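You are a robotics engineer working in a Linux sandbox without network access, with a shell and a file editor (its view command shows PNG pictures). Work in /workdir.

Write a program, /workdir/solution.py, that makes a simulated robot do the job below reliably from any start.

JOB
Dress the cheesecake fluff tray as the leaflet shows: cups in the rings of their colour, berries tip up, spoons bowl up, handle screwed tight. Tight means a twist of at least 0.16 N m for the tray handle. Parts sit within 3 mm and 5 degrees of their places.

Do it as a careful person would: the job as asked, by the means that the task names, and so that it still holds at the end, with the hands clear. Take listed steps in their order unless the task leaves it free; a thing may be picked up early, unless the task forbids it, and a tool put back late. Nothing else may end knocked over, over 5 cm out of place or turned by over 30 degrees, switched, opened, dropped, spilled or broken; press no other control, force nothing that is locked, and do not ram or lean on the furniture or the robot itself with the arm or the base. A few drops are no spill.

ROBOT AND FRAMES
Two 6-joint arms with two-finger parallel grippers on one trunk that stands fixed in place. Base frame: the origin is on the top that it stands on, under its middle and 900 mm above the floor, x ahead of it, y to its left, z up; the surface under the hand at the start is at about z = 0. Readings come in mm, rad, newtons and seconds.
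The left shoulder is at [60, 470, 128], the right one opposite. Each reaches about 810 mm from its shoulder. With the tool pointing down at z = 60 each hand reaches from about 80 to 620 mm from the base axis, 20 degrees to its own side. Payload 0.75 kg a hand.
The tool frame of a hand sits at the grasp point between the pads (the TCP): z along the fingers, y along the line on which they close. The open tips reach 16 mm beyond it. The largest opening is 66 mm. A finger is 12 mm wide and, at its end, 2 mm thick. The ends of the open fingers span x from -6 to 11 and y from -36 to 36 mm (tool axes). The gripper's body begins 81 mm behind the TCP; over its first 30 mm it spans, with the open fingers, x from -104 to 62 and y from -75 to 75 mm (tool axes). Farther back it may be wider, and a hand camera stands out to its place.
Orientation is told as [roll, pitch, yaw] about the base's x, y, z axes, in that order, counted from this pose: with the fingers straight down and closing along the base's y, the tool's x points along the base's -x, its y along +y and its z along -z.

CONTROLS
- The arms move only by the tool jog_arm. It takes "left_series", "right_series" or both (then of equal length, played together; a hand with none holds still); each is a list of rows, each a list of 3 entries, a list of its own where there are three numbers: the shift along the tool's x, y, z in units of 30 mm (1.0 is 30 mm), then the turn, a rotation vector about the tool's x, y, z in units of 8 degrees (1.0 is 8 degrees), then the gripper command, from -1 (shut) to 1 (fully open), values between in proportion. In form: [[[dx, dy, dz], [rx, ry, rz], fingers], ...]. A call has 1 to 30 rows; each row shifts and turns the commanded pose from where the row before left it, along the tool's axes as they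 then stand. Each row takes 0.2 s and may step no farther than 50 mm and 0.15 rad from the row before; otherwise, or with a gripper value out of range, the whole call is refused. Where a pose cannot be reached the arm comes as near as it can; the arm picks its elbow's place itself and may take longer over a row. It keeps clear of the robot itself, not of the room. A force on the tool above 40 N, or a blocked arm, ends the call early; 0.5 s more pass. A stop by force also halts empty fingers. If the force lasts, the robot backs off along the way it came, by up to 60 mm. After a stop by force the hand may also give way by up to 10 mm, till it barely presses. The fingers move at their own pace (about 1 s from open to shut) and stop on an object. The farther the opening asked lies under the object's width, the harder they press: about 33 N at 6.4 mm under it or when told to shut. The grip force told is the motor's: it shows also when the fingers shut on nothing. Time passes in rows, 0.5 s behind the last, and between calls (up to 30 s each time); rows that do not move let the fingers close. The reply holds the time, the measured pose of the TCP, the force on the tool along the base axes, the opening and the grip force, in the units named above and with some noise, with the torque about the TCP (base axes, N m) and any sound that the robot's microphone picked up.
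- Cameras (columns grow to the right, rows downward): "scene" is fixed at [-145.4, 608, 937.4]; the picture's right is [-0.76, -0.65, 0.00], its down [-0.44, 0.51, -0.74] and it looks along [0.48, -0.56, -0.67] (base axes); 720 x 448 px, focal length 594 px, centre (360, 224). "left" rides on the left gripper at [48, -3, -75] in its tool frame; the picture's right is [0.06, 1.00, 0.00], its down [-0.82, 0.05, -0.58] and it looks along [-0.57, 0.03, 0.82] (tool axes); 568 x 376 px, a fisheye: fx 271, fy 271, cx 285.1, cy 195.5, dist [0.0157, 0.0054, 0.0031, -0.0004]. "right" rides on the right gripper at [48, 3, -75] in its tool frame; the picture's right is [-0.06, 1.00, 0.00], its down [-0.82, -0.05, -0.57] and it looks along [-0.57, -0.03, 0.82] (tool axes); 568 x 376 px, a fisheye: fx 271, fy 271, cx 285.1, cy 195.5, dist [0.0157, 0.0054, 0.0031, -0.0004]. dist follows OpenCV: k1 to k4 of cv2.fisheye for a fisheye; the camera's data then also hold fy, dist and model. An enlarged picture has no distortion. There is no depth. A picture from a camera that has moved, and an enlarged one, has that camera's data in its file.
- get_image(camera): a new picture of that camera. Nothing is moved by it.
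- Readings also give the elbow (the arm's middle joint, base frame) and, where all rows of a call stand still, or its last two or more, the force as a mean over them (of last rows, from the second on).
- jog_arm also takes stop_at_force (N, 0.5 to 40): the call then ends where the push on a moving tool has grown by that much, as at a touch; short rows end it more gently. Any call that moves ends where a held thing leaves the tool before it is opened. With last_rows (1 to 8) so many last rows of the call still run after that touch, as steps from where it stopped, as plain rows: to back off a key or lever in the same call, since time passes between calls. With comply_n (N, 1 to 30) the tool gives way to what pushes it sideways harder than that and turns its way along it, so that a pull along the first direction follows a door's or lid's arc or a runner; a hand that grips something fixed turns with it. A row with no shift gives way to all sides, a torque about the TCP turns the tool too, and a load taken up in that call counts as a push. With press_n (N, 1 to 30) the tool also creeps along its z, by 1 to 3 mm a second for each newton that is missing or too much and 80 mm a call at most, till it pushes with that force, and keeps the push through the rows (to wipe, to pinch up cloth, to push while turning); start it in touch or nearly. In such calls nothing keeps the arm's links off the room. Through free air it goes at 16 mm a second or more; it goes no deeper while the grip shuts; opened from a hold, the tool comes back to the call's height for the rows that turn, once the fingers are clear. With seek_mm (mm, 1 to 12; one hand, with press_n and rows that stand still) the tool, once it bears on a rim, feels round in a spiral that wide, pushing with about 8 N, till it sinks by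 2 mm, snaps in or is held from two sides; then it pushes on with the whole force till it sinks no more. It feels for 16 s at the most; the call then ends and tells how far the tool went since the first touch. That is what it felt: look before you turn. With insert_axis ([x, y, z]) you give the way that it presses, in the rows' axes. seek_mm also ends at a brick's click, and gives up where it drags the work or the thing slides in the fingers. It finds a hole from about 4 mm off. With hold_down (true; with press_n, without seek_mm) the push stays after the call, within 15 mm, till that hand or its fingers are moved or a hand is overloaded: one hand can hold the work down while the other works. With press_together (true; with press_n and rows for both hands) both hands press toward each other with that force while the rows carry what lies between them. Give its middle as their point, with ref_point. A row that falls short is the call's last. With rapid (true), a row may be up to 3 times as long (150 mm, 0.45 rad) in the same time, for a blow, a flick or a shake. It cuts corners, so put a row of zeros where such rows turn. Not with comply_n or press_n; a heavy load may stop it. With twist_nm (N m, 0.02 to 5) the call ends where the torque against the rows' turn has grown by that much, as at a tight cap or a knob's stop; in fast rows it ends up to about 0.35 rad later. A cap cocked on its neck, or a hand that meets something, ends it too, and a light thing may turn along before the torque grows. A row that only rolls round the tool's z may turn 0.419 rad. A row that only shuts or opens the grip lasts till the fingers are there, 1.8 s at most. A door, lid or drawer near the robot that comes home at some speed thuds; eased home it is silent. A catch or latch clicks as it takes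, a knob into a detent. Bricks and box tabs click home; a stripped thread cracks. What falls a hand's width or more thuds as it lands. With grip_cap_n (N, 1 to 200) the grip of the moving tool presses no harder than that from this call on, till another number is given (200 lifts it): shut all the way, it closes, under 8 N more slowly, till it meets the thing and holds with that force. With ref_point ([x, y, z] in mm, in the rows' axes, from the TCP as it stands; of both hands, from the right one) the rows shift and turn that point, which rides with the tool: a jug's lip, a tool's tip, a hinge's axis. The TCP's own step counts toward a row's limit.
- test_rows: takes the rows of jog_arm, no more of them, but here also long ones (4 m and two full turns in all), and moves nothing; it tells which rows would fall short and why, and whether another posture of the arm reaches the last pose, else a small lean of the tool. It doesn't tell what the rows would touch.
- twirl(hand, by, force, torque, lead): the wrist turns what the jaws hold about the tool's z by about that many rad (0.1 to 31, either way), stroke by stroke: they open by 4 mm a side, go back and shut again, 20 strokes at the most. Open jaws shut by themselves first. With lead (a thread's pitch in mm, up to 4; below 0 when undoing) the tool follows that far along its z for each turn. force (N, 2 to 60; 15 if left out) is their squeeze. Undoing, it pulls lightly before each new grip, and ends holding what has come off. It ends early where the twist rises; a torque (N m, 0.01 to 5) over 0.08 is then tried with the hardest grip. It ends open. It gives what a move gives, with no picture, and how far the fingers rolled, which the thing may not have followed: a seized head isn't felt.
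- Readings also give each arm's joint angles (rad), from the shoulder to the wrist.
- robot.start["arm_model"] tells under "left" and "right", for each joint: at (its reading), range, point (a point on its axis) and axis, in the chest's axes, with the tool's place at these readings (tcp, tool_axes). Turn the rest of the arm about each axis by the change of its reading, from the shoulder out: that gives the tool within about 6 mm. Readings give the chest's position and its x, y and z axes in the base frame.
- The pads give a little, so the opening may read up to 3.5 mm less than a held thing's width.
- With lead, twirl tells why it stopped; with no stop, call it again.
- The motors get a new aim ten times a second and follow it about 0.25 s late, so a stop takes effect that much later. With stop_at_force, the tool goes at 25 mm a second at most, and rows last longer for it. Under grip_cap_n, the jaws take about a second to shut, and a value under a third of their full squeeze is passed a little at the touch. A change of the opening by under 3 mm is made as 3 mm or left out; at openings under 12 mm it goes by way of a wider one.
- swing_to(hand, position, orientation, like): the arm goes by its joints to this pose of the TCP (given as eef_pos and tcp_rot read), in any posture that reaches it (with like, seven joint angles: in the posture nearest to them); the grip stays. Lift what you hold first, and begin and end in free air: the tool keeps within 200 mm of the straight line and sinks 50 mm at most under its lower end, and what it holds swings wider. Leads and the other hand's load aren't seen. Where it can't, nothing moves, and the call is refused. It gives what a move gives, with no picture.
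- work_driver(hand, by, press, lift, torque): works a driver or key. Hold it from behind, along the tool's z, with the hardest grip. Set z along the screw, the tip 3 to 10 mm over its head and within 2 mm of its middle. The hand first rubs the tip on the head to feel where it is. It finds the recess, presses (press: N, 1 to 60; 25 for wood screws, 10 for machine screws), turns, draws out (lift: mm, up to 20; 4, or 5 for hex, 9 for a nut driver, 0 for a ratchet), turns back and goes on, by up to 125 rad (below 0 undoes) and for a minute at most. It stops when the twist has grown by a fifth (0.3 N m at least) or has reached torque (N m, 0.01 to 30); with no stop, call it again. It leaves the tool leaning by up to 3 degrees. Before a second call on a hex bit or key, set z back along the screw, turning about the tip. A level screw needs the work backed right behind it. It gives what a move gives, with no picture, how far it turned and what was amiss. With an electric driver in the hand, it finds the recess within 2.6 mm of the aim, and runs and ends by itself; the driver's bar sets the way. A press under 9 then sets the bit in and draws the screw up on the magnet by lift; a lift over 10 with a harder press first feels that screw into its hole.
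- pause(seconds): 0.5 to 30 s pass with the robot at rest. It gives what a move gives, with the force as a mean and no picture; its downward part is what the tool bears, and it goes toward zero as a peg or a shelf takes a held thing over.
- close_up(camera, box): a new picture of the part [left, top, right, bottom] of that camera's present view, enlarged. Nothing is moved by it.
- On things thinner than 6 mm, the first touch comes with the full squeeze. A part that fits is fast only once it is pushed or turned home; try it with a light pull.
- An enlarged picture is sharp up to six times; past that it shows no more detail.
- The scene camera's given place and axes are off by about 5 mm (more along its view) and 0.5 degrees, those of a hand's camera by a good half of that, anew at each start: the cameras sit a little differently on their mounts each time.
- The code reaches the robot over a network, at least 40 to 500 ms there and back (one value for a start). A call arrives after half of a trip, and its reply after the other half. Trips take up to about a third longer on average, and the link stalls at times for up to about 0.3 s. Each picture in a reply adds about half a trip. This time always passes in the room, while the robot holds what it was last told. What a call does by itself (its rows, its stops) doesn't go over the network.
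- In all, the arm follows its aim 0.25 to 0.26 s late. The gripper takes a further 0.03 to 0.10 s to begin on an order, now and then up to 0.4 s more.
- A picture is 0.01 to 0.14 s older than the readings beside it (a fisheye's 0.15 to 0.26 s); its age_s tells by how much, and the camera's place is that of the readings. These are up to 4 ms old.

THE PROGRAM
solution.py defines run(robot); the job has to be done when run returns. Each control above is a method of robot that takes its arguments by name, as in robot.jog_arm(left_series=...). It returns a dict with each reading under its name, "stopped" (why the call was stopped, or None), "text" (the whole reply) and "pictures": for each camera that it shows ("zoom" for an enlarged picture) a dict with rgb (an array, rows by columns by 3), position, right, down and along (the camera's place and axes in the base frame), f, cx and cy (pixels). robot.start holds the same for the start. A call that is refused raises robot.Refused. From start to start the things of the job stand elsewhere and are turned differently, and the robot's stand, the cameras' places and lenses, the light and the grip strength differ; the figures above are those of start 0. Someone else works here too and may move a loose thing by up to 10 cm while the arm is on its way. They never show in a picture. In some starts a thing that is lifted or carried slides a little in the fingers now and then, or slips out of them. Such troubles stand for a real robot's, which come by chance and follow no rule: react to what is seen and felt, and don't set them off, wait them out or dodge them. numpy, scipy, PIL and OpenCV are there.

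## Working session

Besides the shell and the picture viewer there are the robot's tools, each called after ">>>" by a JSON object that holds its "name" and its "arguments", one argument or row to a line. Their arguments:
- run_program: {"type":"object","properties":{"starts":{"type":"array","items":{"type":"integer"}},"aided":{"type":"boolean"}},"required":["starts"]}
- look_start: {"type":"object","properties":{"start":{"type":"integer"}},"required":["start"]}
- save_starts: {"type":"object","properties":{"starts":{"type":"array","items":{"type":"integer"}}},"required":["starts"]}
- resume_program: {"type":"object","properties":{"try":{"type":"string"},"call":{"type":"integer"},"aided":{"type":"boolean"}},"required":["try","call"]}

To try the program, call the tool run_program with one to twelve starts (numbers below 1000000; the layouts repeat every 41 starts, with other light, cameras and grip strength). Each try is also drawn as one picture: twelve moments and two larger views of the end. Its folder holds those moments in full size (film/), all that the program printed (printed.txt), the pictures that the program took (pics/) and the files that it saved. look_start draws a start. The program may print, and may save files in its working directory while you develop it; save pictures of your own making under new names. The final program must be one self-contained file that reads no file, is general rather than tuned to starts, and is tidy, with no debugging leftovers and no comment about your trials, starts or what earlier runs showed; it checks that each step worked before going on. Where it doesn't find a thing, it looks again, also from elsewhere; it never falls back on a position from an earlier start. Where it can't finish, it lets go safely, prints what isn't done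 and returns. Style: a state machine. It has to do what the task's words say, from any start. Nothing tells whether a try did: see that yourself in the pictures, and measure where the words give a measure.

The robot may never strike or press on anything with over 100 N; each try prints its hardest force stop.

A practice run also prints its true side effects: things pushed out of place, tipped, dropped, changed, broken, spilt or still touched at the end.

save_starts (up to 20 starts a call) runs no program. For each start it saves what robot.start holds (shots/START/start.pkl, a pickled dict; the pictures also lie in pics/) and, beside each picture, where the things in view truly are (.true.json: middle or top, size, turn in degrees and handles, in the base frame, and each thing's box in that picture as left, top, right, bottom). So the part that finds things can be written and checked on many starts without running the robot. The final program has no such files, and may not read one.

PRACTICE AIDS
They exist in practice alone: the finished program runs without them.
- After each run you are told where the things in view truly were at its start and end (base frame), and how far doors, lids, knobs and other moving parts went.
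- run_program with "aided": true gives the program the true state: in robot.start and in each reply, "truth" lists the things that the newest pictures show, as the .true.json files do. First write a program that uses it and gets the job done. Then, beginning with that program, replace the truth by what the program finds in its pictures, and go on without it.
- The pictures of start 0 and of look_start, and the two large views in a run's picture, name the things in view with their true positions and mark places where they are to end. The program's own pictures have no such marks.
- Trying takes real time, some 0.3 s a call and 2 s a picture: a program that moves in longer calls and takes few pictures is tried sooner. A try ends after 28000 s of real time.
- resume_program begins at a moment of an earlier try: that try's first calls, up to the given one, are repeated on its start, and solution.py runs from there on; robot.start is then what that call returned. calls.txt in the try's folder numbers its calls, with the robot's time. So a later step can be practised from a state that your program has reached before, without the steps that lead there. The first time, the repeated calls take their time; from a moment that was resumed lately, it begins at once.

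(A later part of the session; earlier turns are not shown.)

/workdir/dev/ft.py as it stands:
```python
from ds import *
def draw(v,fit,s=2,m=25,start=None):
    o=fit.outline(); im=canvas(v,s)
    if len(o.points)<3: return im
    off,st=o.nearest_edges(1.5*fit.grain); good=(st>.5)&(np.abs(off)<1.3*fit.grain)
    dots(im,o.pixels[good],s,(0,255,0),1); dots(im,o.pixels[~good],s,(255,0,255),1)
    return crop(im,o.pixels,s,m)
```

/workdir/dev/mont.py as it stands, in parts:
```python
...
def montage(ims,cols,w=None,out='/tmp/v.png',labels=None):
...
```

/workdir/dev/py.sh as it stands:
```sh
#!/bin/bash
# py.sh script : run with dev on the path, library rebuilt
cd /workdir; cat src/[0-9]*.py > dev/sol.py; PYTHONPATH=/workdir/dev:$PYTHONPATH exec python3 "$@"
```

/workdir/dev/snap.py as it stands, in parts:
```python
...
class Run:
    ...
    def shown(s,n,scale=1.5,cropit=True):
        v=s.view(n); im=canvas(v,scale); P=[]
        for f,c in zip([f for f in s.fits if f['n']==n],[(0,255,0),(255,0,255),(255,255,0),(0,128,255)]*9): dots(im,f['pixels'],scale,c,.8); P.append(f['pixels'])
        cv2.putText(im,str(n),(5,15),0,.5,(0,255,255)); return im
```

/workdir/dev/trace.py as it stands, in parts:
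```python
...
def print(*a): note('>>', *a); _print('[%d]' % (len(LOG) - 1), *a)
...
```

```bash
cd /workdir && cat src/30_arm.py; cat dev/nt.sh; cat dev/snap.py
```

```text
# ---------------------------------------------------------------- the arms

PINCH = np.array([3.7, 0.0, 13.0])     # where the fingertips bear on a thing, tool frame
FULL_OPENING = 65.9
WRIST_TO_TCP = 200.0


class Chain:
    """An arm as its motors see it, and the errors by which the real arm differs from that."""

    # joint zeros, base shift and turn, camera shift and turn, bending under the hand's weight
    EXPECTED = np.r_[0.02, 0.01, 0.015, 0.05, 0.04, 0.04, 15, 15, 8, 0.008, 0.008, 0.1,
                     2.5, 2.5, 2.5, 0.005, 0.005, 0.005, 1e-6, 0.002, 0.003, 0.006, 0.006, 1e-6]

    def __init__(self, start, side):
        model = start["arm_model"][side]
        self.driven = [i for i, axis in enumerate(model["axis"]) if np.any(axis)]
        chest = np.array(start[side + "_eef_pos"]) - model["tcp"]
        self.rest = np.array(model["at"])[self.driven]
        self.limits = np.array(model["range"])[self.driven]
        self.points = np.array(model["point"])[self.driven] + chest
        self.axes = unit(np.array(model["axis"])[self.driven])
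        self.tool = frame(model["tcp"] + chest, orthonormal(model["tool_axes"]))
        self.mount = invert(read_pose(start, side)) @ camera_frame(start["pictures"][side])
        self.length = np.linalg.norm(np.diff(self.points[[1, 2, 4]], axis=0), axis=1).sum()
        self.errors = np.zeros(len(self.EXPECTED))

    def nominal(self, angles):
        """Tool pose, Jacobian and joint places for these joint angles."""
        pose, axes, points = np.eye(4), np.empty((6, 3)), np.empty((6, 3))
        for i in range(6):
            axes[i], points[i] = pose[:3, :3] @ self.axes[i], apply(pose, self.points[i])
            turn = rot(self.axes[i] * (angles[i] - self.rest[i]))
            pose = pose @ frame(self.points[i] - turn @ self.points[i], turn)
        pose = pose @ self.tool
        return pose, np.vstack([np.cross(axes, pose[:3, 3] - points).T, axes.T]), points

    def weight_torques(self, angles):
        pose, jacobian, _ = self.nominal(angles)
        return -0.01 * (lever(-125 * pose[:3, 2]) @ jacobian)[2]

    def real(self, angles):
        """As nominal, for the arm with its errors."""
        bent = angles + self.errors[:6] + self.errors[18:] * self.weight_torques(angles)
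        pose, jacobian, points = self.nominal(bent)
        base = nudge(frame(self.points[1]), self.errors[6:12]) @ frame(-self.points[1])
        return base @ pose, np.kron(np.eye(2), base[:3, :3]) @ jacobian, apply(base, points)

    @property
    def shoulder(self):
        return self.points[1] + self.errors[6:9]

    def strain(self, pose):
        """How far the arm has to stretch for a tool pose; 1 is as far as it can."""
        return np.linalg.norm(apply(pose, [0, 0, -WRIST_TO_TCP]) - self.shoulder) / (self.length - 6)

    def real_mount(self):
        return nudge(self.mount, self.errors[12:18])

    def solve(self, target, angles, model):
        """The joint angles near these at which the model has the target pose, or None."""
        for _ in range(40):
            pose, jacobian, _ = model(angles)
            step = np.linalg.solve(jacobian, difference(target, pose))
            largest = np.abs(step).max()
            angles = angles + step * min(1.0, 0.25 / (largest + 1e-12))
            if largest < 2e-4:
                return angles
        return None

    def calibrate(self, sightings, fingers):
        """Fits the errors to camera poses seen at known joint angles and to the camera's pose on the tool.

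        Gives how far each sighting lies from the fit, in its own standard deviations.
        """
        trust = np.ones(len(sightings))
        for _ in range(6):
            normal = np.diag(1 / self.EXPECTED ** 2)
            pull = -normal @ self.errors
            misfits = []
            for (angles, seen, information), share in zip(sightings, trust):
                tool, jacobian, _ = self.real(angles)
                camera = tool @ self.real_mount()
                joints = lever(camera[:3, 3] - tool[:3, 3]) @ jacobian
                effect = np.hstack([joints, lever(camera[:3, 3] - self.shoulder), np.kron(np.eye(2), tool[:3, :3]),
                                    joints * self.weight_torques(angles)])
                misfit = difference(seen, camera)
                misfits.append(np.sqrt(misfit @ information @ misfit / 6))
                normal = normal + share * effect.T @ information @ effect
                pull = pull + share * effect.T @ information @ misfit
            if fingers is not None:
                normal[12:18, 12:18] += fingers[1]
                pull[12:18] += fingers[1] @ difference(fingers[0], self.real_mount())
            self.errors = self.errors + np.linalg.solve(normal, pull)
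            misfits = np.array(misfits)
            trust = 1 / (1 + (misfits / max(3.0, 2 * np.median(misfits))) ** 2)
        return misfits


def read_pose(reply, side):
    rotation = Rotation.from_euler("xyz", reply[side + "_tcp_rot"]).as_matrix() @ HAND_DOWN
    return frame(reply[side + "_eef_pos"], rotation)


class Friction:
    """How far each joint trails its command, learnt from the moves made.

    The state holds, six values each: the offset of the commanded pose, the dead bands, their
    growth with the load, the sag under the load, and a part that drifts as the joints turn.
    """

    OFFSET = np.r_[4.0, 4.0, 4.0, 0.01, 0.01, 0.01]

    def __init__(self, chain):
        self.chain, self.origin = chain, chain.tool[:3, 3]
        self.state = np.r_[np.zeros(6), 0.0027, 0.005, 0.009, 0.003, 0.004, 0.003, 0, 0.003, 0, 0, 0, 0,
                           0, -0.005, -0.003, 0, 0, 0, np.zeros(6)]
        self.doubt = np.diag(np.r_[self.OFFSET, 0.3 * self.state[6:12], 0, 0.001, 0, 0, 0, 0,
                                   0, 0.003, 0.002, 0.003, 0.003, 0, np.full(6, 0.002)] ** 2)

    def _terms(self, angles, side):
        pose, jacobian, _ = self.chain.nominal(angles)
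        load = self.chain.weight_torques(angles)
        return np.hstack([np.linalg.solve(jacobian, lever(pose[:3, 3] - self.origin)), np.diag(side),
                          np.diag(side * np.abs(load)), np.diag(load), np.eye(6)])

    def lag(self, angles, side):
        return self._terms(angles, side) @ self.state

    def side(self, angles, lag):
        """Where in its dead band each joint lies, from -1 to 1."""
        middle = self.lag(angles, np.zeros(6))
        return np.clip((lag - middle) / (self.lag(angles, np.ones(6)) - middle), -1, 1)

    def forget_offset(self, origin):
        self.origin = origin
        self.state[:6] = self.doubt[:6] = self.doubt[:, :6] = 0
        self.doubt[:6, :6] = np.diag(self.OFFSET ** 2)

    def learn(self, angles, lag, side, travel):
        keep = np.r_[np.ones(24), np.full(6, np.exp(-0.02 - 3 * np.abs(travel).max()))]
        self.state *= keep
        self.doubt = self.doubt * np.outer(keep, keep) + np.diag(1 - keep ** 2) * 0.003 ** 2
        for row, seen, way, far in zip(self._terms(angles, side), lag, side, travel):
            if abs(way) > 0.99 and abs(far) > 0.0015:
                surprise = seen - row @ self.state
                noise = 0.0025 ** 2 + 0.15 * surprise ** 2
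                gain = self.doubt @ row / (row @ self.doubt @ row + noise)
                self.state += gain * surprise
                self.doubt -= np.outer(gain, row @ self.doubt)
        self.state[6:18] = np.maximum(self.state[6:18], np.r_[np.full(6, 0.001), np.zeros(6)])


class Arm:
    """Moves one hand to real poses and takes its pictures."""

    def __init__(self, robot, side):
        self.robot, self.side = robot, side
        self.chain = Chain(robot.start, side)
        self.friction = Friction(self.chain)
        self.lens = View(robot.start["pictures"][side], np.eye(4))
        self.sign = 1 if side == "left" else -1
        self.grip = 1.0
        self.angles = self.chain.rest
        self.read(robot.start)
        self.command = self.angles.copy()

    def read(self, reply):
        self.reply = reply
        rough = np.array(reply[self.side + "_joint angles"])[self.chain.driven]
        self._locate(read_pose(reply, self.side), rough)
        self.opening = reply[self.side + "_width"]

    def _locate(self, pose, rough):
        exact = self.chain.solve(pose, rough, self.chain.nominal)
        self.angles = exact if exact is not None and np.abs(exact - rough).max() < 0.05 else rough

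    @property
    def pose(self):
        return self.chain.real(self.angles)[0]

    def _view(self, picture):
        self._locate(camera_frame(picture) @ invert(self.chain.mount), self.angles)
        view = View(picture, None)
        view.angles, view.opening = self.angles, self.opening
        return self.posed(view)

    def posed(self, view):
        """A view of this arm's with the poses of its hand and camera as the arm's model now has them."""
        view.hand = self.chain.real(view.angles)[0]
        view.pose = view.hand @ self.chain.real_mount()
        return view

    def look(self):
        return self._view(self.robot.get_image(camera=self.side)["pictures"][self.side])

    def look_at(self, points, margin=12):
        """An enlarged picture of what lies round these points."""
        self.lens.pose = self.pose @ self.chain.real_mount()
        pixels = self.lens.project(np.atleast_2d(points))
        half = np.clip(np.ptp(pixels, axis=0).max() / 2 + margin, 45, self.lens.size.min() / 2 - 1)
        middle = np.clip((pixels.min(0) + pixels.max(0)) / 2, half, self.lens.size - half)
        box = [int(v) for v in np.r_[middle - half, middle + half]]
        return self._view(self.robot.close_up(camera=self.side, box=box)["pictures"]["zoom"])

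    def trace(self, poses, stride=25.0, angles=None):
        """Joint angles along straight lines through the poses, easing off at the end; None if out of reach."""
        angles = self.angles if angles is None else angles
        here, path = self.chain.real(angles)[0], []
        for goal in poses:
            change = difference(goal, here)
            length = max(np.linalg.norm(change[:3]), 250 * np.linalg.norm(change[3:]), 1e-6)
            marks = list(np.linspace(0, 1, int(np.ceil(length / stride)) + 1)[1:])
            if goal is poses[-1] and length / len(marks) > 6:
                marks.insert(-1, 1 - 0.3 / len(marks))
            for mark in marks:
                angles = self.chain.solve(nudge(here, change * mark), angles, self.chain.real)
                if angles is None or not self.within_limits(angles):
                    return None
                path.append(angles)
            here = goal
        return path

    def within_limits(self, angles):
        low, high = self.chain.limits.T
        points = self.chain.nominal(angles)[2]
        bend = np.cross(points[2] - points[1], points[4] - points[2]) @ np.cross(UP, points[4] - points[1])
        stretch = np.linalg.norm(points[4] - points[1])
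        return np.all((angles > low + 0.04) & (angles < high - 0.04)) and bend > 0 and stretch < self.chain.length - 3

    def reach(self, *poses):
        """Joint angles at each of these poses when the arm comes from its usual posture; None if out of reach."""
        if any(self.chain.strain(pose) > 0.99 for pose in poses):
            return None
        angles, postures = self.chain.rest.copy(), []
        angles[0] = bearing(apply(poses[0], [0, 0, -WRIST_TO_TCP]) - self.chain.shoulder)
        angles[5] = 0.0
        for pose in poses:
            path = self.trace([pose], 70.0, angles)
            if path is None:
                return None
            angles = path[-1]
            postures.append(angles)
        return postures

    def _rows(self, commands):
        """Rows for jog_arm, and the joint command that each ends at."""
        rows, ends, last = [], [], self.command
        for command in commands:
            here = self.chain.nominal(last)[0]
            change = difference(self.chain.nominal(command)[0], here)
            parts = int(max(np.linalg.norm(change[:3]) / 45, np.linalg.norm(change[3:]) / 0.135)) + 1
            for part in range(1, parts + 1):
                ends.append(last + (command - last) * part / parts)
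                there = self.chain.nominal(ends[-1])[0]
                step = invert(here) @ there
                rows.append([(step[:3, 3] / 30).tolist(), (np.degrees(rotvec(step[:3, :3])) / 8).tolist(), self.grip])
                here = there
            last = command
        return rows, ends

    def _jog(self, rows, **options):
        self.read(self.robot.jog_arm(**{self.side + "_series": rows}, **options))
        if self.reply["stopped"]:
            self.command = self.angles.copy()
            self.friction.forget_offset(self.pose[:3, 3])
            raise Trouble("the %s arm was %s" % (self.side, self.reply["stopped"]))

    def move(self, *poses, stride=25.0, free=True):
        """Moves through the poses with each joint's lag added; free tells that nothing is touched on the way."""
        path = self.trace(poses, stride)
        if path is None:
            raise Trouble("the %s arm cannot reach a pose it needs" % self.side)
        previous = turned = self.angles
        side = self.friction.side(previous, self.command - previous)
        commands = []
        for angles in path:
            step = angles - previous
            turned = np.where(step * side < 0, previous, turned)
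            side = np.clip(side + step / 0.0006, -1, 1)
            commands.append(angles + self.friction.lag(angles, side))
            previous = angles
        rows, ends = self._rows(commands + commands[-1:])
        for first in range(0, len(rows), 30):
            self._jog(rows[first:first + 30])
            self.command = ends[min(first + 30, len(rows)) - 1]
        if free:
            self.friction.learn(self.angles, self.command - self.angles, side, previous - turned)

    def miss(self, target, point=PINCH):
        """How far a point of the tool frame lies from where the target pose would put it."""
        return apply(self.pose, point) - apply(target, point)

    def aimed(self, target, point=PINCH):
        """The pose that puts a point of the tool frame where the target does, and leaves a slight lean as it is."""
        turn = difference(self.pose, target)[3:]
        rotation = rot(turn * min(1.0, 0.012 / (np.linalg.norm(turn) + 1e-9))) @ target[:3, :3]
        return frame(apply(target, point) - rotation @ point, rotation)

    def settle(self, target, point=PINCH, within=(0.7, 0.7, 1.5), tries=6, free=True):
        """Corrects in small steps till the point of the tool frame is where the target pose puts it."""
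        for attempt in range(tries):
            if np.linalg.norm(self.miss(target, point) / within) < 1 + 0.12 * attempt:
                break
            self.move(self.aimed(target, point), free=free)

    def set_opening(self, opening, force=200):
        self.grip = float(np.clip(2 * opening / FULL_OPENING - 1, -1, 1))
        self._jog([[[0, 0, 0], [0, 0, 0], self.grip]] * 3, grip_cap_n=force)

    def twist(self):
        """The torque that resists a clockwise turn of the hand about its fingers."""
        return float(-np.array(self.reply[self.side + "_wrist_torque"]) @ self.pose[:3, 2])


#!/bin/bash
# nt.sh RUN FROM TO : compact notes
awk -v a=$2 -v b=$3 '$1>=a && $1<=b' /workdir/runs/$1*/notes.txt | grep -v "cpu\|^[0-9]* release\|^[0-9]* lower\|^[0-9]* grip\|^[0-9]* carry" | uniq -f1 | cut -c1-${4:-420} | sed 's/  */ /g' | awk '{ if ($2=="approach"||$2=="inspect"||$2=="screw"||$2=="search"||$2=="recover"||$2=="check") printf "\n%s",$0; else { n=$1; $1=""; printf " |%s%s",($2=="fit"?n:""),$0 } }' | sed 's/believed/b/g; s/\.0,/,/g; s/\.0\]/]/g; s/ fit /f/g; s/\[ /[/g; s/0\.\([0-9]\)/.\1/g; s/-0\. /0 /g; s/-0\.\]/0]/g' | uniq -f1; echo
import sys,pickle,io,os,time,numpy as np,cv2
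sys.path.insert(0,'/workdir/dev'); import sol; from sol import *
from mont import montage
from ds import canvas,dots,crop
from ft import draw
np.set_printoptions(precision=1,suppress=True,linewidth=200)
class Run:
    def __init__(s,name):
        import glob; d=glob.glob('/workdir/runs/'+name+'*')[0]; f=d+'/log2.pkl' if os.path.exists(d+'/log2.pkl') else d+'/log.pkl'
        s.log,s.fits,s.snaps=pickle.load(open(f,'rb')); s.name=name
    def view(s,n):
        e=s.log[n]; pic=list(e['reply']['pictures'].values())[0]; v=View(pic,e['view']['pose']); v.__dict__.update(e['view']); v.n=n; v.truth=e['reply'].get('truth'); v.label='%s %d'%(s.name,n); return v
    def job(s,n,state=None,k=-1):
        n,name,data=[x for x in s.snaps if x[0]==n and state in (None,x[1])][k]
        class Rb:
            class Refused(Exception): pass
            start=s.log[0]['reply']; i=n
            def __getattr__(r,name):
                def call(**k):
                    Rb.i+=1
                    while name in('get_image','close_up') and s.log[Rb.i]['name'] not in ('get_image','close_up'): Rb.i+=1
                    if name not in('get_image','close_up') and s.log[Rb.i]['name'] in ('get_image','close_up'):
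                        Rb.i-=1
                    return s.log[Rb.i]['reply']
                return call
        rb=Rb()
        class U(pickle.Unpickler):
            def persistent_load(u,p):
                if p[0]=='robot': return rb
                if p[0]=='view': return s.view(p[1]) if p[1] is not None else View(s.log[0]['reply']['pictures']['left'],np.eye(4))
                if p[0]=='global': return getattr(sol,p[1])
                return p[1]
        return U(io.BytesIO(data)).load()
    def states(s,name): return [n for n,x,_ in s.snaps if x==name]
    def shown(s,n,scale=1.5,cropit=True):
        v=s.view(n); im=canvas(v,scale); P=[]
        for f,c in zip([f for f in s.fits if f['n']==n],[(0,255,0),(255,0,255),(255,255,0),(0,128,255)]*9): dots(im,f['pixels'],scale,c,.8); P.append(f['pixels'])
        cv2.putText(im,str(n),(5,15),0,.5,(0,255,255)); return im
```

```bash
cd /workdir && awk '$1>=120 && $1<=190' runs/023_start2/notes.txt | cut -c1-170 | uniq | head -70
```

```text
122    examine [249.7 195.7  90.5] 89 -> (array([249.2, 195. ,  90.3]), 82, -94)
122    cpu 9.26
122    believed [249.2 195.   90.3] true ([249.0, 194.0, 91.0], -148.0, 82)
122 approach cup [430.5 256.8  64.1] @330
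124    fit 1 0.60/1.00 [-0.1  1.3  1.   0.2 -0.3  0. ]
124    believed [430.4 258.1  98.4] true ([430.0, 255.0, 98.0], -90.0, 0)
124 grip   
128    width 54.7 32.8 tilt 32.57
128 carry   
130    fit 1 0.55/0.99 [ 0.3 -0.4 -1.   0.4  0.2  0. ]
130    fit 8 0.69/0.17 [-0.3  0.3  0.   0.   0.2  0.1]
133    fit 1 0.56/0.99 [-0.1  0.   0.1  0.  -0.1 -0. ]
133    fit 8 0.65/0.23 [-0.2  0.1 -0.  -0.3  0.1 -0.1]
133 lower   
138    miss [ 0.  -0.8  0.3  0.3  0.3 -0.5] [-0.2, -1.2, 5.2]
138 release   
140 check   
141    fit 8 0.64/0.28 [-0.4  0.1  0.2 -0.  -0.2 -0. ]
141    fit 1 0.58/0.90 [ 0.9 -0.8 -1.1  0.8 -0.2  0. ]
141    judge cu [395.  83.] 0.58 [ 0.7 -1.3 -0.7] 0.9 true (394.0, 80.0, 107.0, 0)
141    believed [395.2  82.7 106.3] true ([394.0, 80.0, 107.0], -111.0, 0)
141 approach cup [429.7 364.   63.9] @382
143    fit 1 0.53/1.00 [-0.5 -0.5  0.9  0.1 -0.2 -0. ]
143    believed [429.3 363.5  98.2] true ([430.0, 360.0, 98.0], -90.0, 0)
143 grip   
147    width 55.1 33.3 tilt 32.91
147 carry   
149    fit 1 0.51/1.00 [ 0.4 -0.4 -0.   0.  -0.1  0. ]
149    fit 8 0.68/0.30 [-0.   0.2 -0.3 -0.   0.   0. ]
151    fit 1 0.54/1.00 [ 0.1 -0.1 -0.2  0.  -0.   0. ]
151    fit 8 0.65/0.41 [-0.3  0.3 -0.8 -0.1 -0.1  0.1]
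151 lower   
156    miss [ 0.6 -0.9  1.1  0.1 -0.1 -0. ] [-0.8, -0.4, 8.7]
156 release   
158 check   
159    fit 8 0.59/0.55 [ 0.2  0.1 -0.3  0.  -0.  -0. ]
159    fit 1 0.54/0.90 [ 1.5 -1.5  0.2 -0.5 -0.6  0. ]
159    judge cu [326. 122.] 0.54 [ 1.1 -1.2  0.1] 0.7 true (325.0, 120.0, 107.0, 0)
159    believed [325.7 122.3 106.3] true ([325.0, 120.0, 107.0], -120.0, 0)
159 approach cup [334.7 258.3  63.6] @436
161    fit 1 0.66/1.00 [ 1.  -1.2  0.   0.4 -0.2  0. ]
161    believed [335.7 257.1  96.9] true ([335.0, 255.0, 98.0], -90.0, 0)
161 grip   
164    width 54.7 32.7 tilt 32.67
164 carry   
166    fit 1 0.61/0.99 [-0.1  0.   0.7  0.3 -0.2 -0. ]
166    fit 8 0.65/0.55 [-0.   0.2  0.1  0.1  0.   0.1]
168    fit 1 0.61/0.99 [ 0.2 -0.2 -0.2  0.1  0.  -0. ]
168    fit 8 0.63/0.56 [-0.3  0.3 -0.1  0.1  0.1 -0.1]
168 lower   
172    miss [-0.  -0.3  0.3  0.2 -0.1 -0.3] [-1.6, 0.1, 7.1]
172 release   
174 check   
175    fit 8 0.64/0.64 [-0.   0.1  0.2  0.1  0.1  0.1]
175    fit 1 0.63/0.90 [ 1.3 -0.7 -1.   0.2 -0.7  0. ]
175    judge cu [257.  82.] 0.63 [ 0.9 -0.8 -0.6] 0.7 true (255.0, 80.0, 107.0, 0)
175    believed [256.7  81.9 106.3] true ([255.0, 80.0, 107.0], -100.0, 0)
175 approach cup [251.3 227.9  85.9] @466
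177    fit 1 0.49/1.00 [0.1 0.9 0.6 4.  0.7 1.4]
177    believed [249.1 195.9  91.5] true ([249.0, 194.0, 91.0], -148.0, 82)
177 grip   
183    width 54.4 33.0 tilt 4.85
183 carry   
184 let_go   
184 >> In let_go: row 1 steps farther than a row can; nothing moved.
184 recover   
184 let_go   
184 >> In let_go: row 1 steps farther than a row can; nothing moved.
184 recover   
184 let_go   
```

```bash
cd /workdir && awk '$1<122' runs/023_start2/notes.txt | cut -c1-230 | uniq | head -60; sed -n 1,200p src/10_geometry.py | head -130
```

```text
0 survey   
56    cpu 33.92
56    tray [326.2  42.3  82. ] ['cocoa', 'vanilla', 'strawberry', 'cocoa', 'vanilla', 'strawberry'] cuS(333,362,0) cuC(238,361,0) cuC(430,256,0) cuV(429,363,0) cuS(334,258,0) cuV(239,258,0) be(284,-157,0) be(347,-281,0) be(285,-21
56 approach cup [333.6 362.6  63.6] @174
59    fit 1 0.62/1.00 [ 1.3 -0.2 -0.2  0.3  0.   0. ]
59    believed [334.9 362.4  96.8] true ([335.0, 360.0, 98.0], -90.0, 0)
59 grip   
64    width 55.1 33.2 tilt 32.9
64 carry   
66    fit 1 0.57/1.00 [-0.  -0.   0.6  0.5  0.4  0. ]
66    fit 7 0.77/0.28 [ 0.1  0.1  0.  -0.  -0.   0. ]
69    fit 1 0.57/1.00 [-0.1  0.1  0.2 -0.2 -0.  -0. ]
69    fit 7 0.75/0.31 [ 0.2  0.4  0.3  0.   0.1 -0. ]
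69 lower   
74    miss [ 0.4 -0.6  0.1  0.4 -0.3 -0.1] [-0.2, -0.8, 7.3]
74 release   
76 check   
77    fit 7 0.77/0.30 [ 0.1  0.  -0.1  0.   0.1  0. ]
77    fit 1 0.63/0.90 [ 1.4 -1.  -0.2  0.1 -0.5  0. ]
77    judge cu [396.   3.] 0.63 [ 1.  -1.  -0.1] 0.5 true (394.0, 0.0, 107.0, 0)
77    believed [395.7   2.7 106.3] true ([394.0, 0.0, 107.0], -120.0, 0)
77 approach cup [239.8 259.   63.8] @214
79    fit 1 0.54/1.00 [ 0.6 -2.8 -0.3 -0.4 -0.4  0. ]
79    believed [240.4 256.1  96.8] true ([240.0, 255.0, 98.0], -90.0, 0)
79 grip   
85    width 54.7 32.9 tilt 32.53
85 carry   
87    fit 1 0.51/0.99 [-0.5  0.4  0.7  0.5  0.1 -0. ]
87    fit 8 0.67/0.27 [-0.6  0.4  0.3 -0.   0.3 -0.3]
91    fit 1 0.52/0.99 [ 0.   0.1  0.1 -0.1 -0.1  0. ]
91    fit 8 0.71/0.27 [-0.1  0.6  0.4  0.   0.2 -0.2]
91 lower   
98    miss [ 0.4 -0.2  0.5  0.1  0.5  0.1] [1.1, -1.2, 6.3]
98 release   
100 check   
101    fit 8 0.63/0.32 [-0.1  0.3  0.8  0.1  0.2 -0.2]
101    fit 1 0.52/0.91 [ 1.2 -0.8 -0.2 -1.1 -1.  -0. ]
101    judge cu [327. -38.] 0.52 [ 0.6 -0.2 -0.1] 1.4 true (325.0, -39.0, 107.0, 0)
101    believed [326.7 -37.7 106.3] true ([325.0, -39.0, 107.0], -90.0, 0)
101 approach cup [238.3 361.1  63.9] @256
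103    fit 1 0.59/1.00 [ 1.9  0.3 -1.6  0.6  0.2  0. ]
103    believed [240.2 361.4  95.6] true ([240.0, 360.0, 98.0], -90.0, 0)
103 grip   
107    width 54.7 33.0 tilt 33.08
107 carry   
108 >> In carry: the left arm was stopped in row 8 (left hand): the held thing left the tool; the commanded pose is now the measured one.
108 recover   
110 search  [255.3 267.5 111.6] 
116    candidates 0.62(250,228,89|88) 0.56(323,-28,79|8) 0.49(390,15,80|7) 0.38(361,141,82|8)
from copy import copy
from itertools import islice, product

import cv2
import numpy as np
from scipy.ndimage import gaussian_filter1d, maximum_filter
from scipy.optimize import linear_sum_assignment
from scipy.spatial.distance import cdist
from scipy.spatial.transform import Rotation

UP = np.array([0.0, 0.0, 1.0])
HAND_DOWN = np.diag([-1.0, 1.0, -1.0])


class Trouble(Exception):
    """A step did not work and cannot be put right where it stands."""


class TrayMoved(Trouble):
    """The tray is not seen where it is believed to be."""


# ---------------------------------------------------------------- geometry

def rot(vector):
    return cv2.Rodrigues(np.asarray(vector, float))[0]


def rotvec(matrix):
    return Rotation.from_matrix(matrix).as_rotvec()


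def frame(position, rotation=None):
    pose = np.eye(4)
    pose[:3, 3] = position
    if rotation is not None:
        pose[:3, :3] = rotation
    return pose


def invert(pose):
    return frame(-pose[:3, :3].T @ pose[:3, 3], pose[:3, :3].T)


def apply(pose, points):
    return np.asarray(points, float) @ pose[:3, :3].T + pose[:3, 3]


def nudge(pose, twist):
    """The pose shifted by twist[:3] and turned about its own origin by twist[3:]."""
    return frame(pose[:3, 3] + twist[:3], rot(twist[3:]) @ pose[:3, :3])


def shifted(pose, by):
    return frame(pose[:3, 3] + by, pose[:3, :3])


def difference(pose, origin):
    """The twist that nudges origin into pose."""
    return np.r_[pose[:3, 3] - origin[:3, 3], rotvec(pose[:3, :3] @ origin[:3, :3].T)]


def unit(vectors):
    return vectors / (np.linalg.norm(vectors, axis=-1, keepdims=True) + 1e-12)


def heading(angle):
    return np.stack([np.cos(angle), np.sin(angle), np.zeros_like(angle)], -1)


def bearing(vector):
    return np.arctan2(vector[1], vector[0])


def wrap(angle):
    return (angle + np.pi) % (2 * np.pi) - np.pi


def span(a, b):
    """Distance in plan."""
    return float(np.hypot(a[0] - b[0], a[1] - b[1]))


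def around(count):
    return heading(np.arange(count) * 2 * np.pi / count)


def lean(pose):
    """The angle between a pose's z axis and the vertical."""
    return float(np.arccos(np.clip(pose[2, 2], -1, 1)))


def upright(pose):
    """The pose with its lean taken out."""
    return frame(pose[:3, 3], rot(unit(np.cross(pose[:3, 2], UP)) * lean(pose)) @ pose[:3, :3])


def spun(pose, angle):
    """The pose turned about its own z axis."""
    return pose @ frame([0, 0, 0], rot(UP * angle))


def hand_rotation(azimuth, tilt):
    """Fingers leaning by tilt from straight down toward azimuth, closing level."""
    return rot(UP * azimuth) @ rot([0.0, -tilt, 0.0]) @ HAND_DOWN


def facing(tool):
    """The level way in which a hand leans."""
    return unit(np.cross(tool[:3, 1], UP))


def orthonormal(columns):
    u, _, vt = np.linalg.svd(np.array(columns, float).T)
    return u @ vt


def lever(offset):
    """Maps a twist about a point to the same twist about a point offset from it."""
    matrix = np.eye(6)
    matrix[:3, 3:] = np.cross(np.eye(3), offset).T
    return matrix
```

View /workdir/runs/023_start6/film.png

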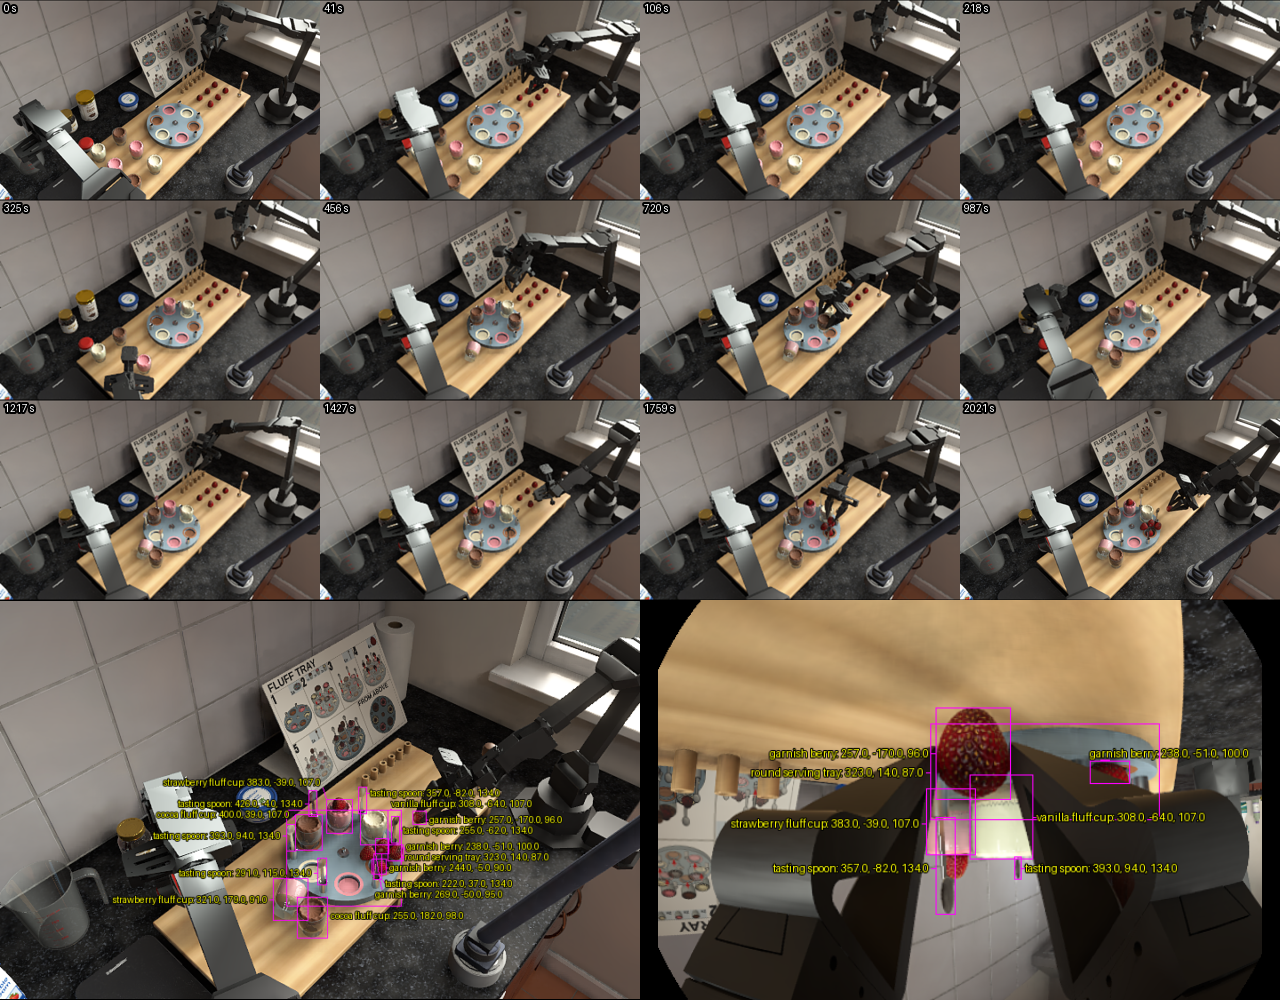

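```bash
cd /workdir && grep -n ">>\|candidates\|examine\|approach cup\|locate\|inspect" runs/023_start6/notes.txt | cut -d: -f2- | uniq | cut -c1-190 | head -90
```

```text
93 approach cup [236.3 208.1  63.6] @389
110 approach cup [332.3 312.9  63.3] @441
135 approach cup [237.  311.9  64. ] @482
154 approach cup [430.3 207.3  63.9] @520
172 approach cup [333.3 208.9  63.4] @555
174 >> The cup is not where it was.
180    candidates 0.56(324,-82,81|1) 0.56(278,197,91|93) 0.53(258,-33,83|10) 0.47(312,119,91|94)
194    examine [322.9 -82.4 114.5] 2 -> (array([325.2, -86.5, 106.7]), 0, 5)
194 approach cup [325.2 -86.5  73.4] @603
221    candidates 0.59(392,30,77|2) 0.56(391,-46,74|2) 0.50(253,-54,75|7) 0.49(317,-90,73|9)
234    examine [393.2  32.1 110.5] 3 -> (array([393.4,  34.3, 108. ]), 0, 28)
234 approach cup [393.4  34.3  74.7] @684
260    candidates 0.53(260,-40,77|3) 0.51(392,35,68|3) 0.45(382,-38,76|10) 0.43(326,-77,74|9)
273    examine [259.4 -42.  110.5] 3 -> (array([257.2, -46. , 105.6]), 0, -136)
273 approach cup [257.2 -46.   72.3] @781
299    candidates 0.62(256,-42,67|3) 0.57(388,-45,76|2) 0.57(391,29,77|1) 0.46(317,-82,79|7)
313    examine [256.6 -44.6 100.8] 3 -> (array([256.8, -45.9, 103.3]), 0, 67)
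313 approach cup [256.8 -45.9  70. ] @877
322 >> In carry: the tray is not where it was.
323 locate_tray   
335 >> In lower: the cup does not go into its seat.
346 >> In lower: the cup does not go into its seat.
358 >> In lower: the cup does not go into its seat.
369 >> In lower: the cup does not go into its seat.
376 >> In lower: the cup does not go into its seat.
397    candidates 0.64(308,209,90|91) 0.54(393,49,81|8) 0.54(253,183,61|0) 0.53(253,184,63|0)
403    examine [322.  179.2  89.2] 92 -> (array([321.3, 179.9,  90.3]), 87, -65)
403 approach cup [428.4 313.1  63.6] @1069
415 >> In lower: the cup does not go into its seat.
423 >> In lower: the cup does not go into its seat.
432 >> In lower: the cup does not go into its seat.
439 >> In lower: the cup does not go into its seat.
447 >> In lower: the cup does not go into its seat.
455 >> In lower: the cup does not go into its seat.
464 >> In lower: the cup does not go into its seat.
472 >> In lower: the cup does not go into its seat.
480 >> In lower: the cup does not go into its seat.
489 >> In lower: the cup does not go into its seat.
508    candidates 0.58(403,306,55|2) 0.55(252,185,64|0) 0.52(401,306,63|0) 0.45(385,-127,82|1)
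514    examine [402.9 305.1  89.1] 3 -> (array([402.1, 306.8,  95.4]), 0, -63)
514 inspect   
523 >> In inspect: the tray is not where it was.
523 locate_tray   
527 inspect   
566 >> The spoon sits 3.2 mm and 5.0 degrees off.
682 >> The spoon sits 5.2 mm and 8.1 degrees off.
694 >> In carry: the tray is not where it was.
695 locate_tray   
849 >> The berry is not to be seen in its seat.
862    candidates 0.78(394,25,147|86) 0.68(370,-25,145|123) 0.48(386,53,136|63) 0.47(387,-47,134|43)
875    examine [393.8  41.7 148.5] 86 -> (array([398.3,  46.7, 150.2]), 0, -40)
886 >> In carry: TEST drop at [350.4 -13.1 162.8].
901    candidates 0.64(274,-10,91|44) 0.37(473,191,134|63) 0.00(254,8,99|126) 0.00(266,-60,3|0)
915    examine [279.4  -0.4 103.2] 44 -> (array([279.5,  -6.4,  94.5]), 123, 72)
942 >> The berry is not to be seen in its seat.
955    candidates 0.93(261,-30,86|64) 0.27(386,-53,130|42) 0.00(246,3,100|168) 0.00(286,-43,31|0)
969    examine [269.4 -42.8  93.3] 65 -> (array([269.4, -44.6,  95.4]), 88, -62)
999 >> The berry is not to be seen in its seat.
1012    candidates 0.82(197,-54,91|168) 0.36(278,-2,102|103) 0.17(377,-44,150|147) 0.00(234,-4,90|84)
1019    examine [194.3 -54.   75.6] 169 -> (array([197.2, -56.9,  78. ]), 101, -58)
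1040 >> The berry is not to be seen in its seat.
1053    candidates 0.71(251,-38,101|110) 0.43(256,-13,156|148) 0.15(377,-44,150|147)
1067    examine [238.3 -45.5  96.2] 111 -> (array([237.8, -44.9,  98.5]), 142, 122)
1093    candidates 0.82(261,-166,65|19) 0.62(271,-28,102|43) 0.14(288,-119,127|42) 0.00(247,-24,94|42)
1100    examine [ 259.4 -161.6   80.7] 20 -> (array([ 257.3, -165.7,   78.1]), 103, -128)
1109 >> In let_go: row 1 steps farther than a row can; nothing moved.
1109 >> Not done: vanilla cup, strawberry cup, berry, berry, berry, berry, handle, tightening the handle.
1109 >> wall 2428 cpu 386 {'start': (1, 0), 'jog_arm': (752, 1587), 'get_image': (207, 232), 'close_up': (150, 174)}
```

```bash
cd /workdir && awk '$1<=194' runs/023_start6/notes.txt | grep -v " fit \|release\|lower\|carry\|grip\|miss\|width" | cut -c1-330 | uniq | head -60
```

```text
0 survey   
93    cpu 121.09
93    tray [326.4  -6.6  82. ] ['cocoa', 'vanilla', 'strawberry', 'cocoa', 'vanilla', 'strawberry'] cuS(332,312,0) cuC(237,311,0) cuS(333,208,0) cuV(428,313,0) cuC(430,207,0) cuV(236,208,0) be(347,-329,0) be(285,-206,0) be(285,-329,0) be(346,-206,0) be(285,-267,0) be(346,-268,0) ha(222,-351,0) sp(437,-258,3) sp(437,-292,-5) sp(4
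93 approach cup [236.3 208.1  63.6] @389
96    believed [239.7 207.3  96.3] true ([240.0, 205.0, 98.0], -90.0, 0)
109 check   
110    judge cu [327. -87.] 0.47 [ 0.6 -1.7  0.1] 0.7 true (325.0, -91.0, 107.0, 0)
110    believed [326.7 -86.6 106.3] true ([325.0, -91.0, 107.0], -90.0, 0)
110 approach cup [332.3 312.9  63.3] @441
112    believed [333.3 313.1  96.4] true ([335.0, 310.0, 98.0], -90.0, 0)
134 check   
135    judge cu [396. -46.] 0.54 [ 0.4 -1.6 -0.5] 0.8 true (393.0, -50.0, 107.0, 0)
135    believed [395.9 -46.3 106.3] true ([393.0, -50.0, 107.0], -129.0, 0)
135 approach cup [237.  311.9  64. ] @482
137    believed [238.7 311.8  94.9] true ([240.0, 310.0, 98.0], -90.0, 0)
153 check   
154    judge cu [257. -47.] 0.58 [ 0.2 -1.2 -0.6] 0.8 true (255.0, -49.0, 107.0, 0)
154    believed [257.3 -46.8 106.3] true ([255.0, -49.0, 107.0], -110.0, 0)
154 approach cup [430.3 207.3  63.9] @520
156    believed [429.4 209.1  98.1] true ([430.0, 205.0, 98.0], -90.0, 0)
171 check   
172    judge cu [396.  34.] 0.53 [ 0.9  0.  -0. ] 0.8 true (393.0, 31.0, 107.0, 0)
172    believed [395.6  33.7 106.3] true ([393.0, 31.0, 107.0], -99.0, 0)
172 approach cup [333.3 208.9  63.4] @555
174 >> The cup is not where it was.
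174    believed [333.3 208.9  96.7] true None
174 search  [333.3 208.9  63.4] 
180    candidates 0.56(324,-82,81|1) 0.56(278,197,91|93) 0.53(258,-33,83|10) 0.47(312,119,91|94)
194    examine [322.9 -82.4 114.5] 2 -> (array([325.2, -86.5, 106.7]), 0, 5)
194    cpu 9.83
194    believed [325.2 -86.5 106.7] true ([324.0, -90.0, 107.0], -90.0, 0)
194 approach cup [325.2 -86.5  73.4] @603
```

```bash
cd /workdir && cat dev/mont.py | head -30; cat > dev/show.py <<'EOF'
import sys; from snap import *
r=Run(sys.argv[1]); ns=[int(x) for x in sys.argv[2:]]
ims=[]
for n in ns:
    while r.log[n]['name'] not in('get_image','close_up'): n+=1
    im=r.shown(n,1.0); ims.append(im)
montage(ims,3)
EOF
cat > dev/tr.py <<'EOF'
import sys; from snap import *
r=Run(sys.argv[1]); a,b=int(sys.argv[2]),int(sys.argv[3]); key=sys.argv[4] if len(sys.argv)>4 else 'cup'
last={}
for n in range(a,b+1):
    e=r.log[n]
    T=[t for t in e['reply'].get('truth') or [] if key in t['name']]
    s=' '.join('%s(%d,%d,%d|%d)'%(t['name'][:2],*t['centre'],t['tilt']) for t in T)
    if e['name'] in('get_image','close_up') and s!=last.get('s'): print(n,e['name'][:3],s); last['s']=s
EOF
bash dev/py.sh dev/tr.py 023_start6 93 200; sed -n 1,400p runs/023_start6/calls.txt | sed -n '215,240p' | cut -c1-150
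```

```text
import sys,cv2,numpy as np
def montage(ims,cols,w=None,out='/tmp/v.png',labels=None):
    h0,w0=ims[0].shape[:2]; w=w or w0; h=int(h0*w/w0)
    o=[]
    for i,im in enumerate(ims):
        s=min(w/im.shape[1],h/im.shape[0]); r=cv2.resize(np.ascontiguousarray(im),None,fx=s,fy=s,interpolation=cv2.INTER_AREA if s<1 else cv2.INTER_CUBIC)[:h,:w]
        c=np.zeros((h,w,3),np.uint8); c[:r.shape[0],:r.shape[1]]=r
        cv2.putText(c,str(labels[i] if labels else i),(4,16),0,0.55,(0,255,255),1); o.append(c)
    while len(o)%cols: o.append(np.zeros_like(o[0]))
    cv2.imwrite(out,np.vstack([np.hstack(o[i:i+cols]) for i in range(0,len(o),cols)]))
if __name__=='__main__':
    montage([cv2.imread(f) for f in sys.argv[3:]],int(sys.argv[1]),int(sys.argv[2]),labels=[f.split('/')[-1][:-4] for f in sys.argv[3:]])
93 clo va(430,310,98|0) st(335,205,98|0) co(240,310,98|0) va(240,205,98|0) st(335,310,98|0) co(430,205,98|0)
102 get va(430,310,98|0) st(335,205,98|0) co(240,310,98|0) va(323,-89,145|1) st(335,310,98|0) co(430,205,98|0)
104 get va(430,310,98|0) st(335,205,98|0) co(240,310,98|0) va(325,-90,120|1) st(335,310,98|0) co(430,205,98|0)
110 get va(430,310,98|0) st(335,205,98|0) co(240,310,98|0) va(325,-91,107|0) st(335,310,98|0) co(430,205,98|0)
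112 get va(430,310,98|0) st(270,230,98|0) co(240,310,98|0) va(325,-91,107|0) st(335,310,98|0) co(430,205,98|0)
119 get va(430,310,98|0) st(270,230,98|0) co(240,310,98|0) va(325,-91,107|0) st(392,-51,146|0) co(430,205,98|0)
122 get va(430,310,98|0) st(270,230,98|0) co(240,310,98|0) va(325,-91,107|0) st(393,-50,118|1) co(430,205,98|0)
135 get va(430,310,98|0) st(270,230,98|0) co(240,310,98|0) va(324,-90,107|0) st(393,-50,107|0) co(430,205,98|0)
143 get va(430,310,98|0) st(292,166,91|82) co(256,-47,146|1) va(324,-90,107|0) st(393,-50,107|0) co(430,205,98|0)
145 get va(430,310,98|0) st(292,166,91|82) co(254,-50,119|0) va(324,-90,107|0) st(393,-50,107|0) co(430,205,98|0)
154 get va(430,310,98|0) st(292,166,91|82) co(255,-49,107|0) va(324,-90,107|0) st(393,-50,107|0) co(430,205,98|0)
162 get va(430,310,98|0) st(292,166,91|82) co(255,-49,107|0) va(324,-90,107|0) st(393,-50,107|0) co(396,31,148|0)
166 get va(430,310,98|0) st(292,166,91|82) co(255,-49,107|0) va(324,-90,107|0) st(393,-50,107|0) co(392,30,119|0)
172 get va(430,310,98|0) st(292,166,91|82) co(255,-49,107|0) va(324,-90,107|0) st(393,-50,107|0) co(393,31,107|0)
215 465.2 s jog_arm
216 470.0 s jog_arm
217 470.1 s get_image
218 472.8 s jog_arm
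219 472.9 s get_image
220 475.7 s jog_arm
221 475.8 s get_image
222 493.6 s jog_arm
223 493.7 s close_up
224 496.7 s jog_arm
225 496.8 s close_up
226 499.5 s jog_arm
227 499.6 s close_up
228 503.5 s jog_arm
229 508.0 s jog_arm
230 508.1 s close_up
231 511.1 s jog_arm
232 511.1 s close_up
233 513.9 s jog_arm
234 514.0 s close_up
235 520.1 s jog_arm
236 524.1 s jog_arm
237 524.2 s get_image
238 526.9 s jog_arm
239 527.9 s jog_arm
240 529.3 s jog_arm
```

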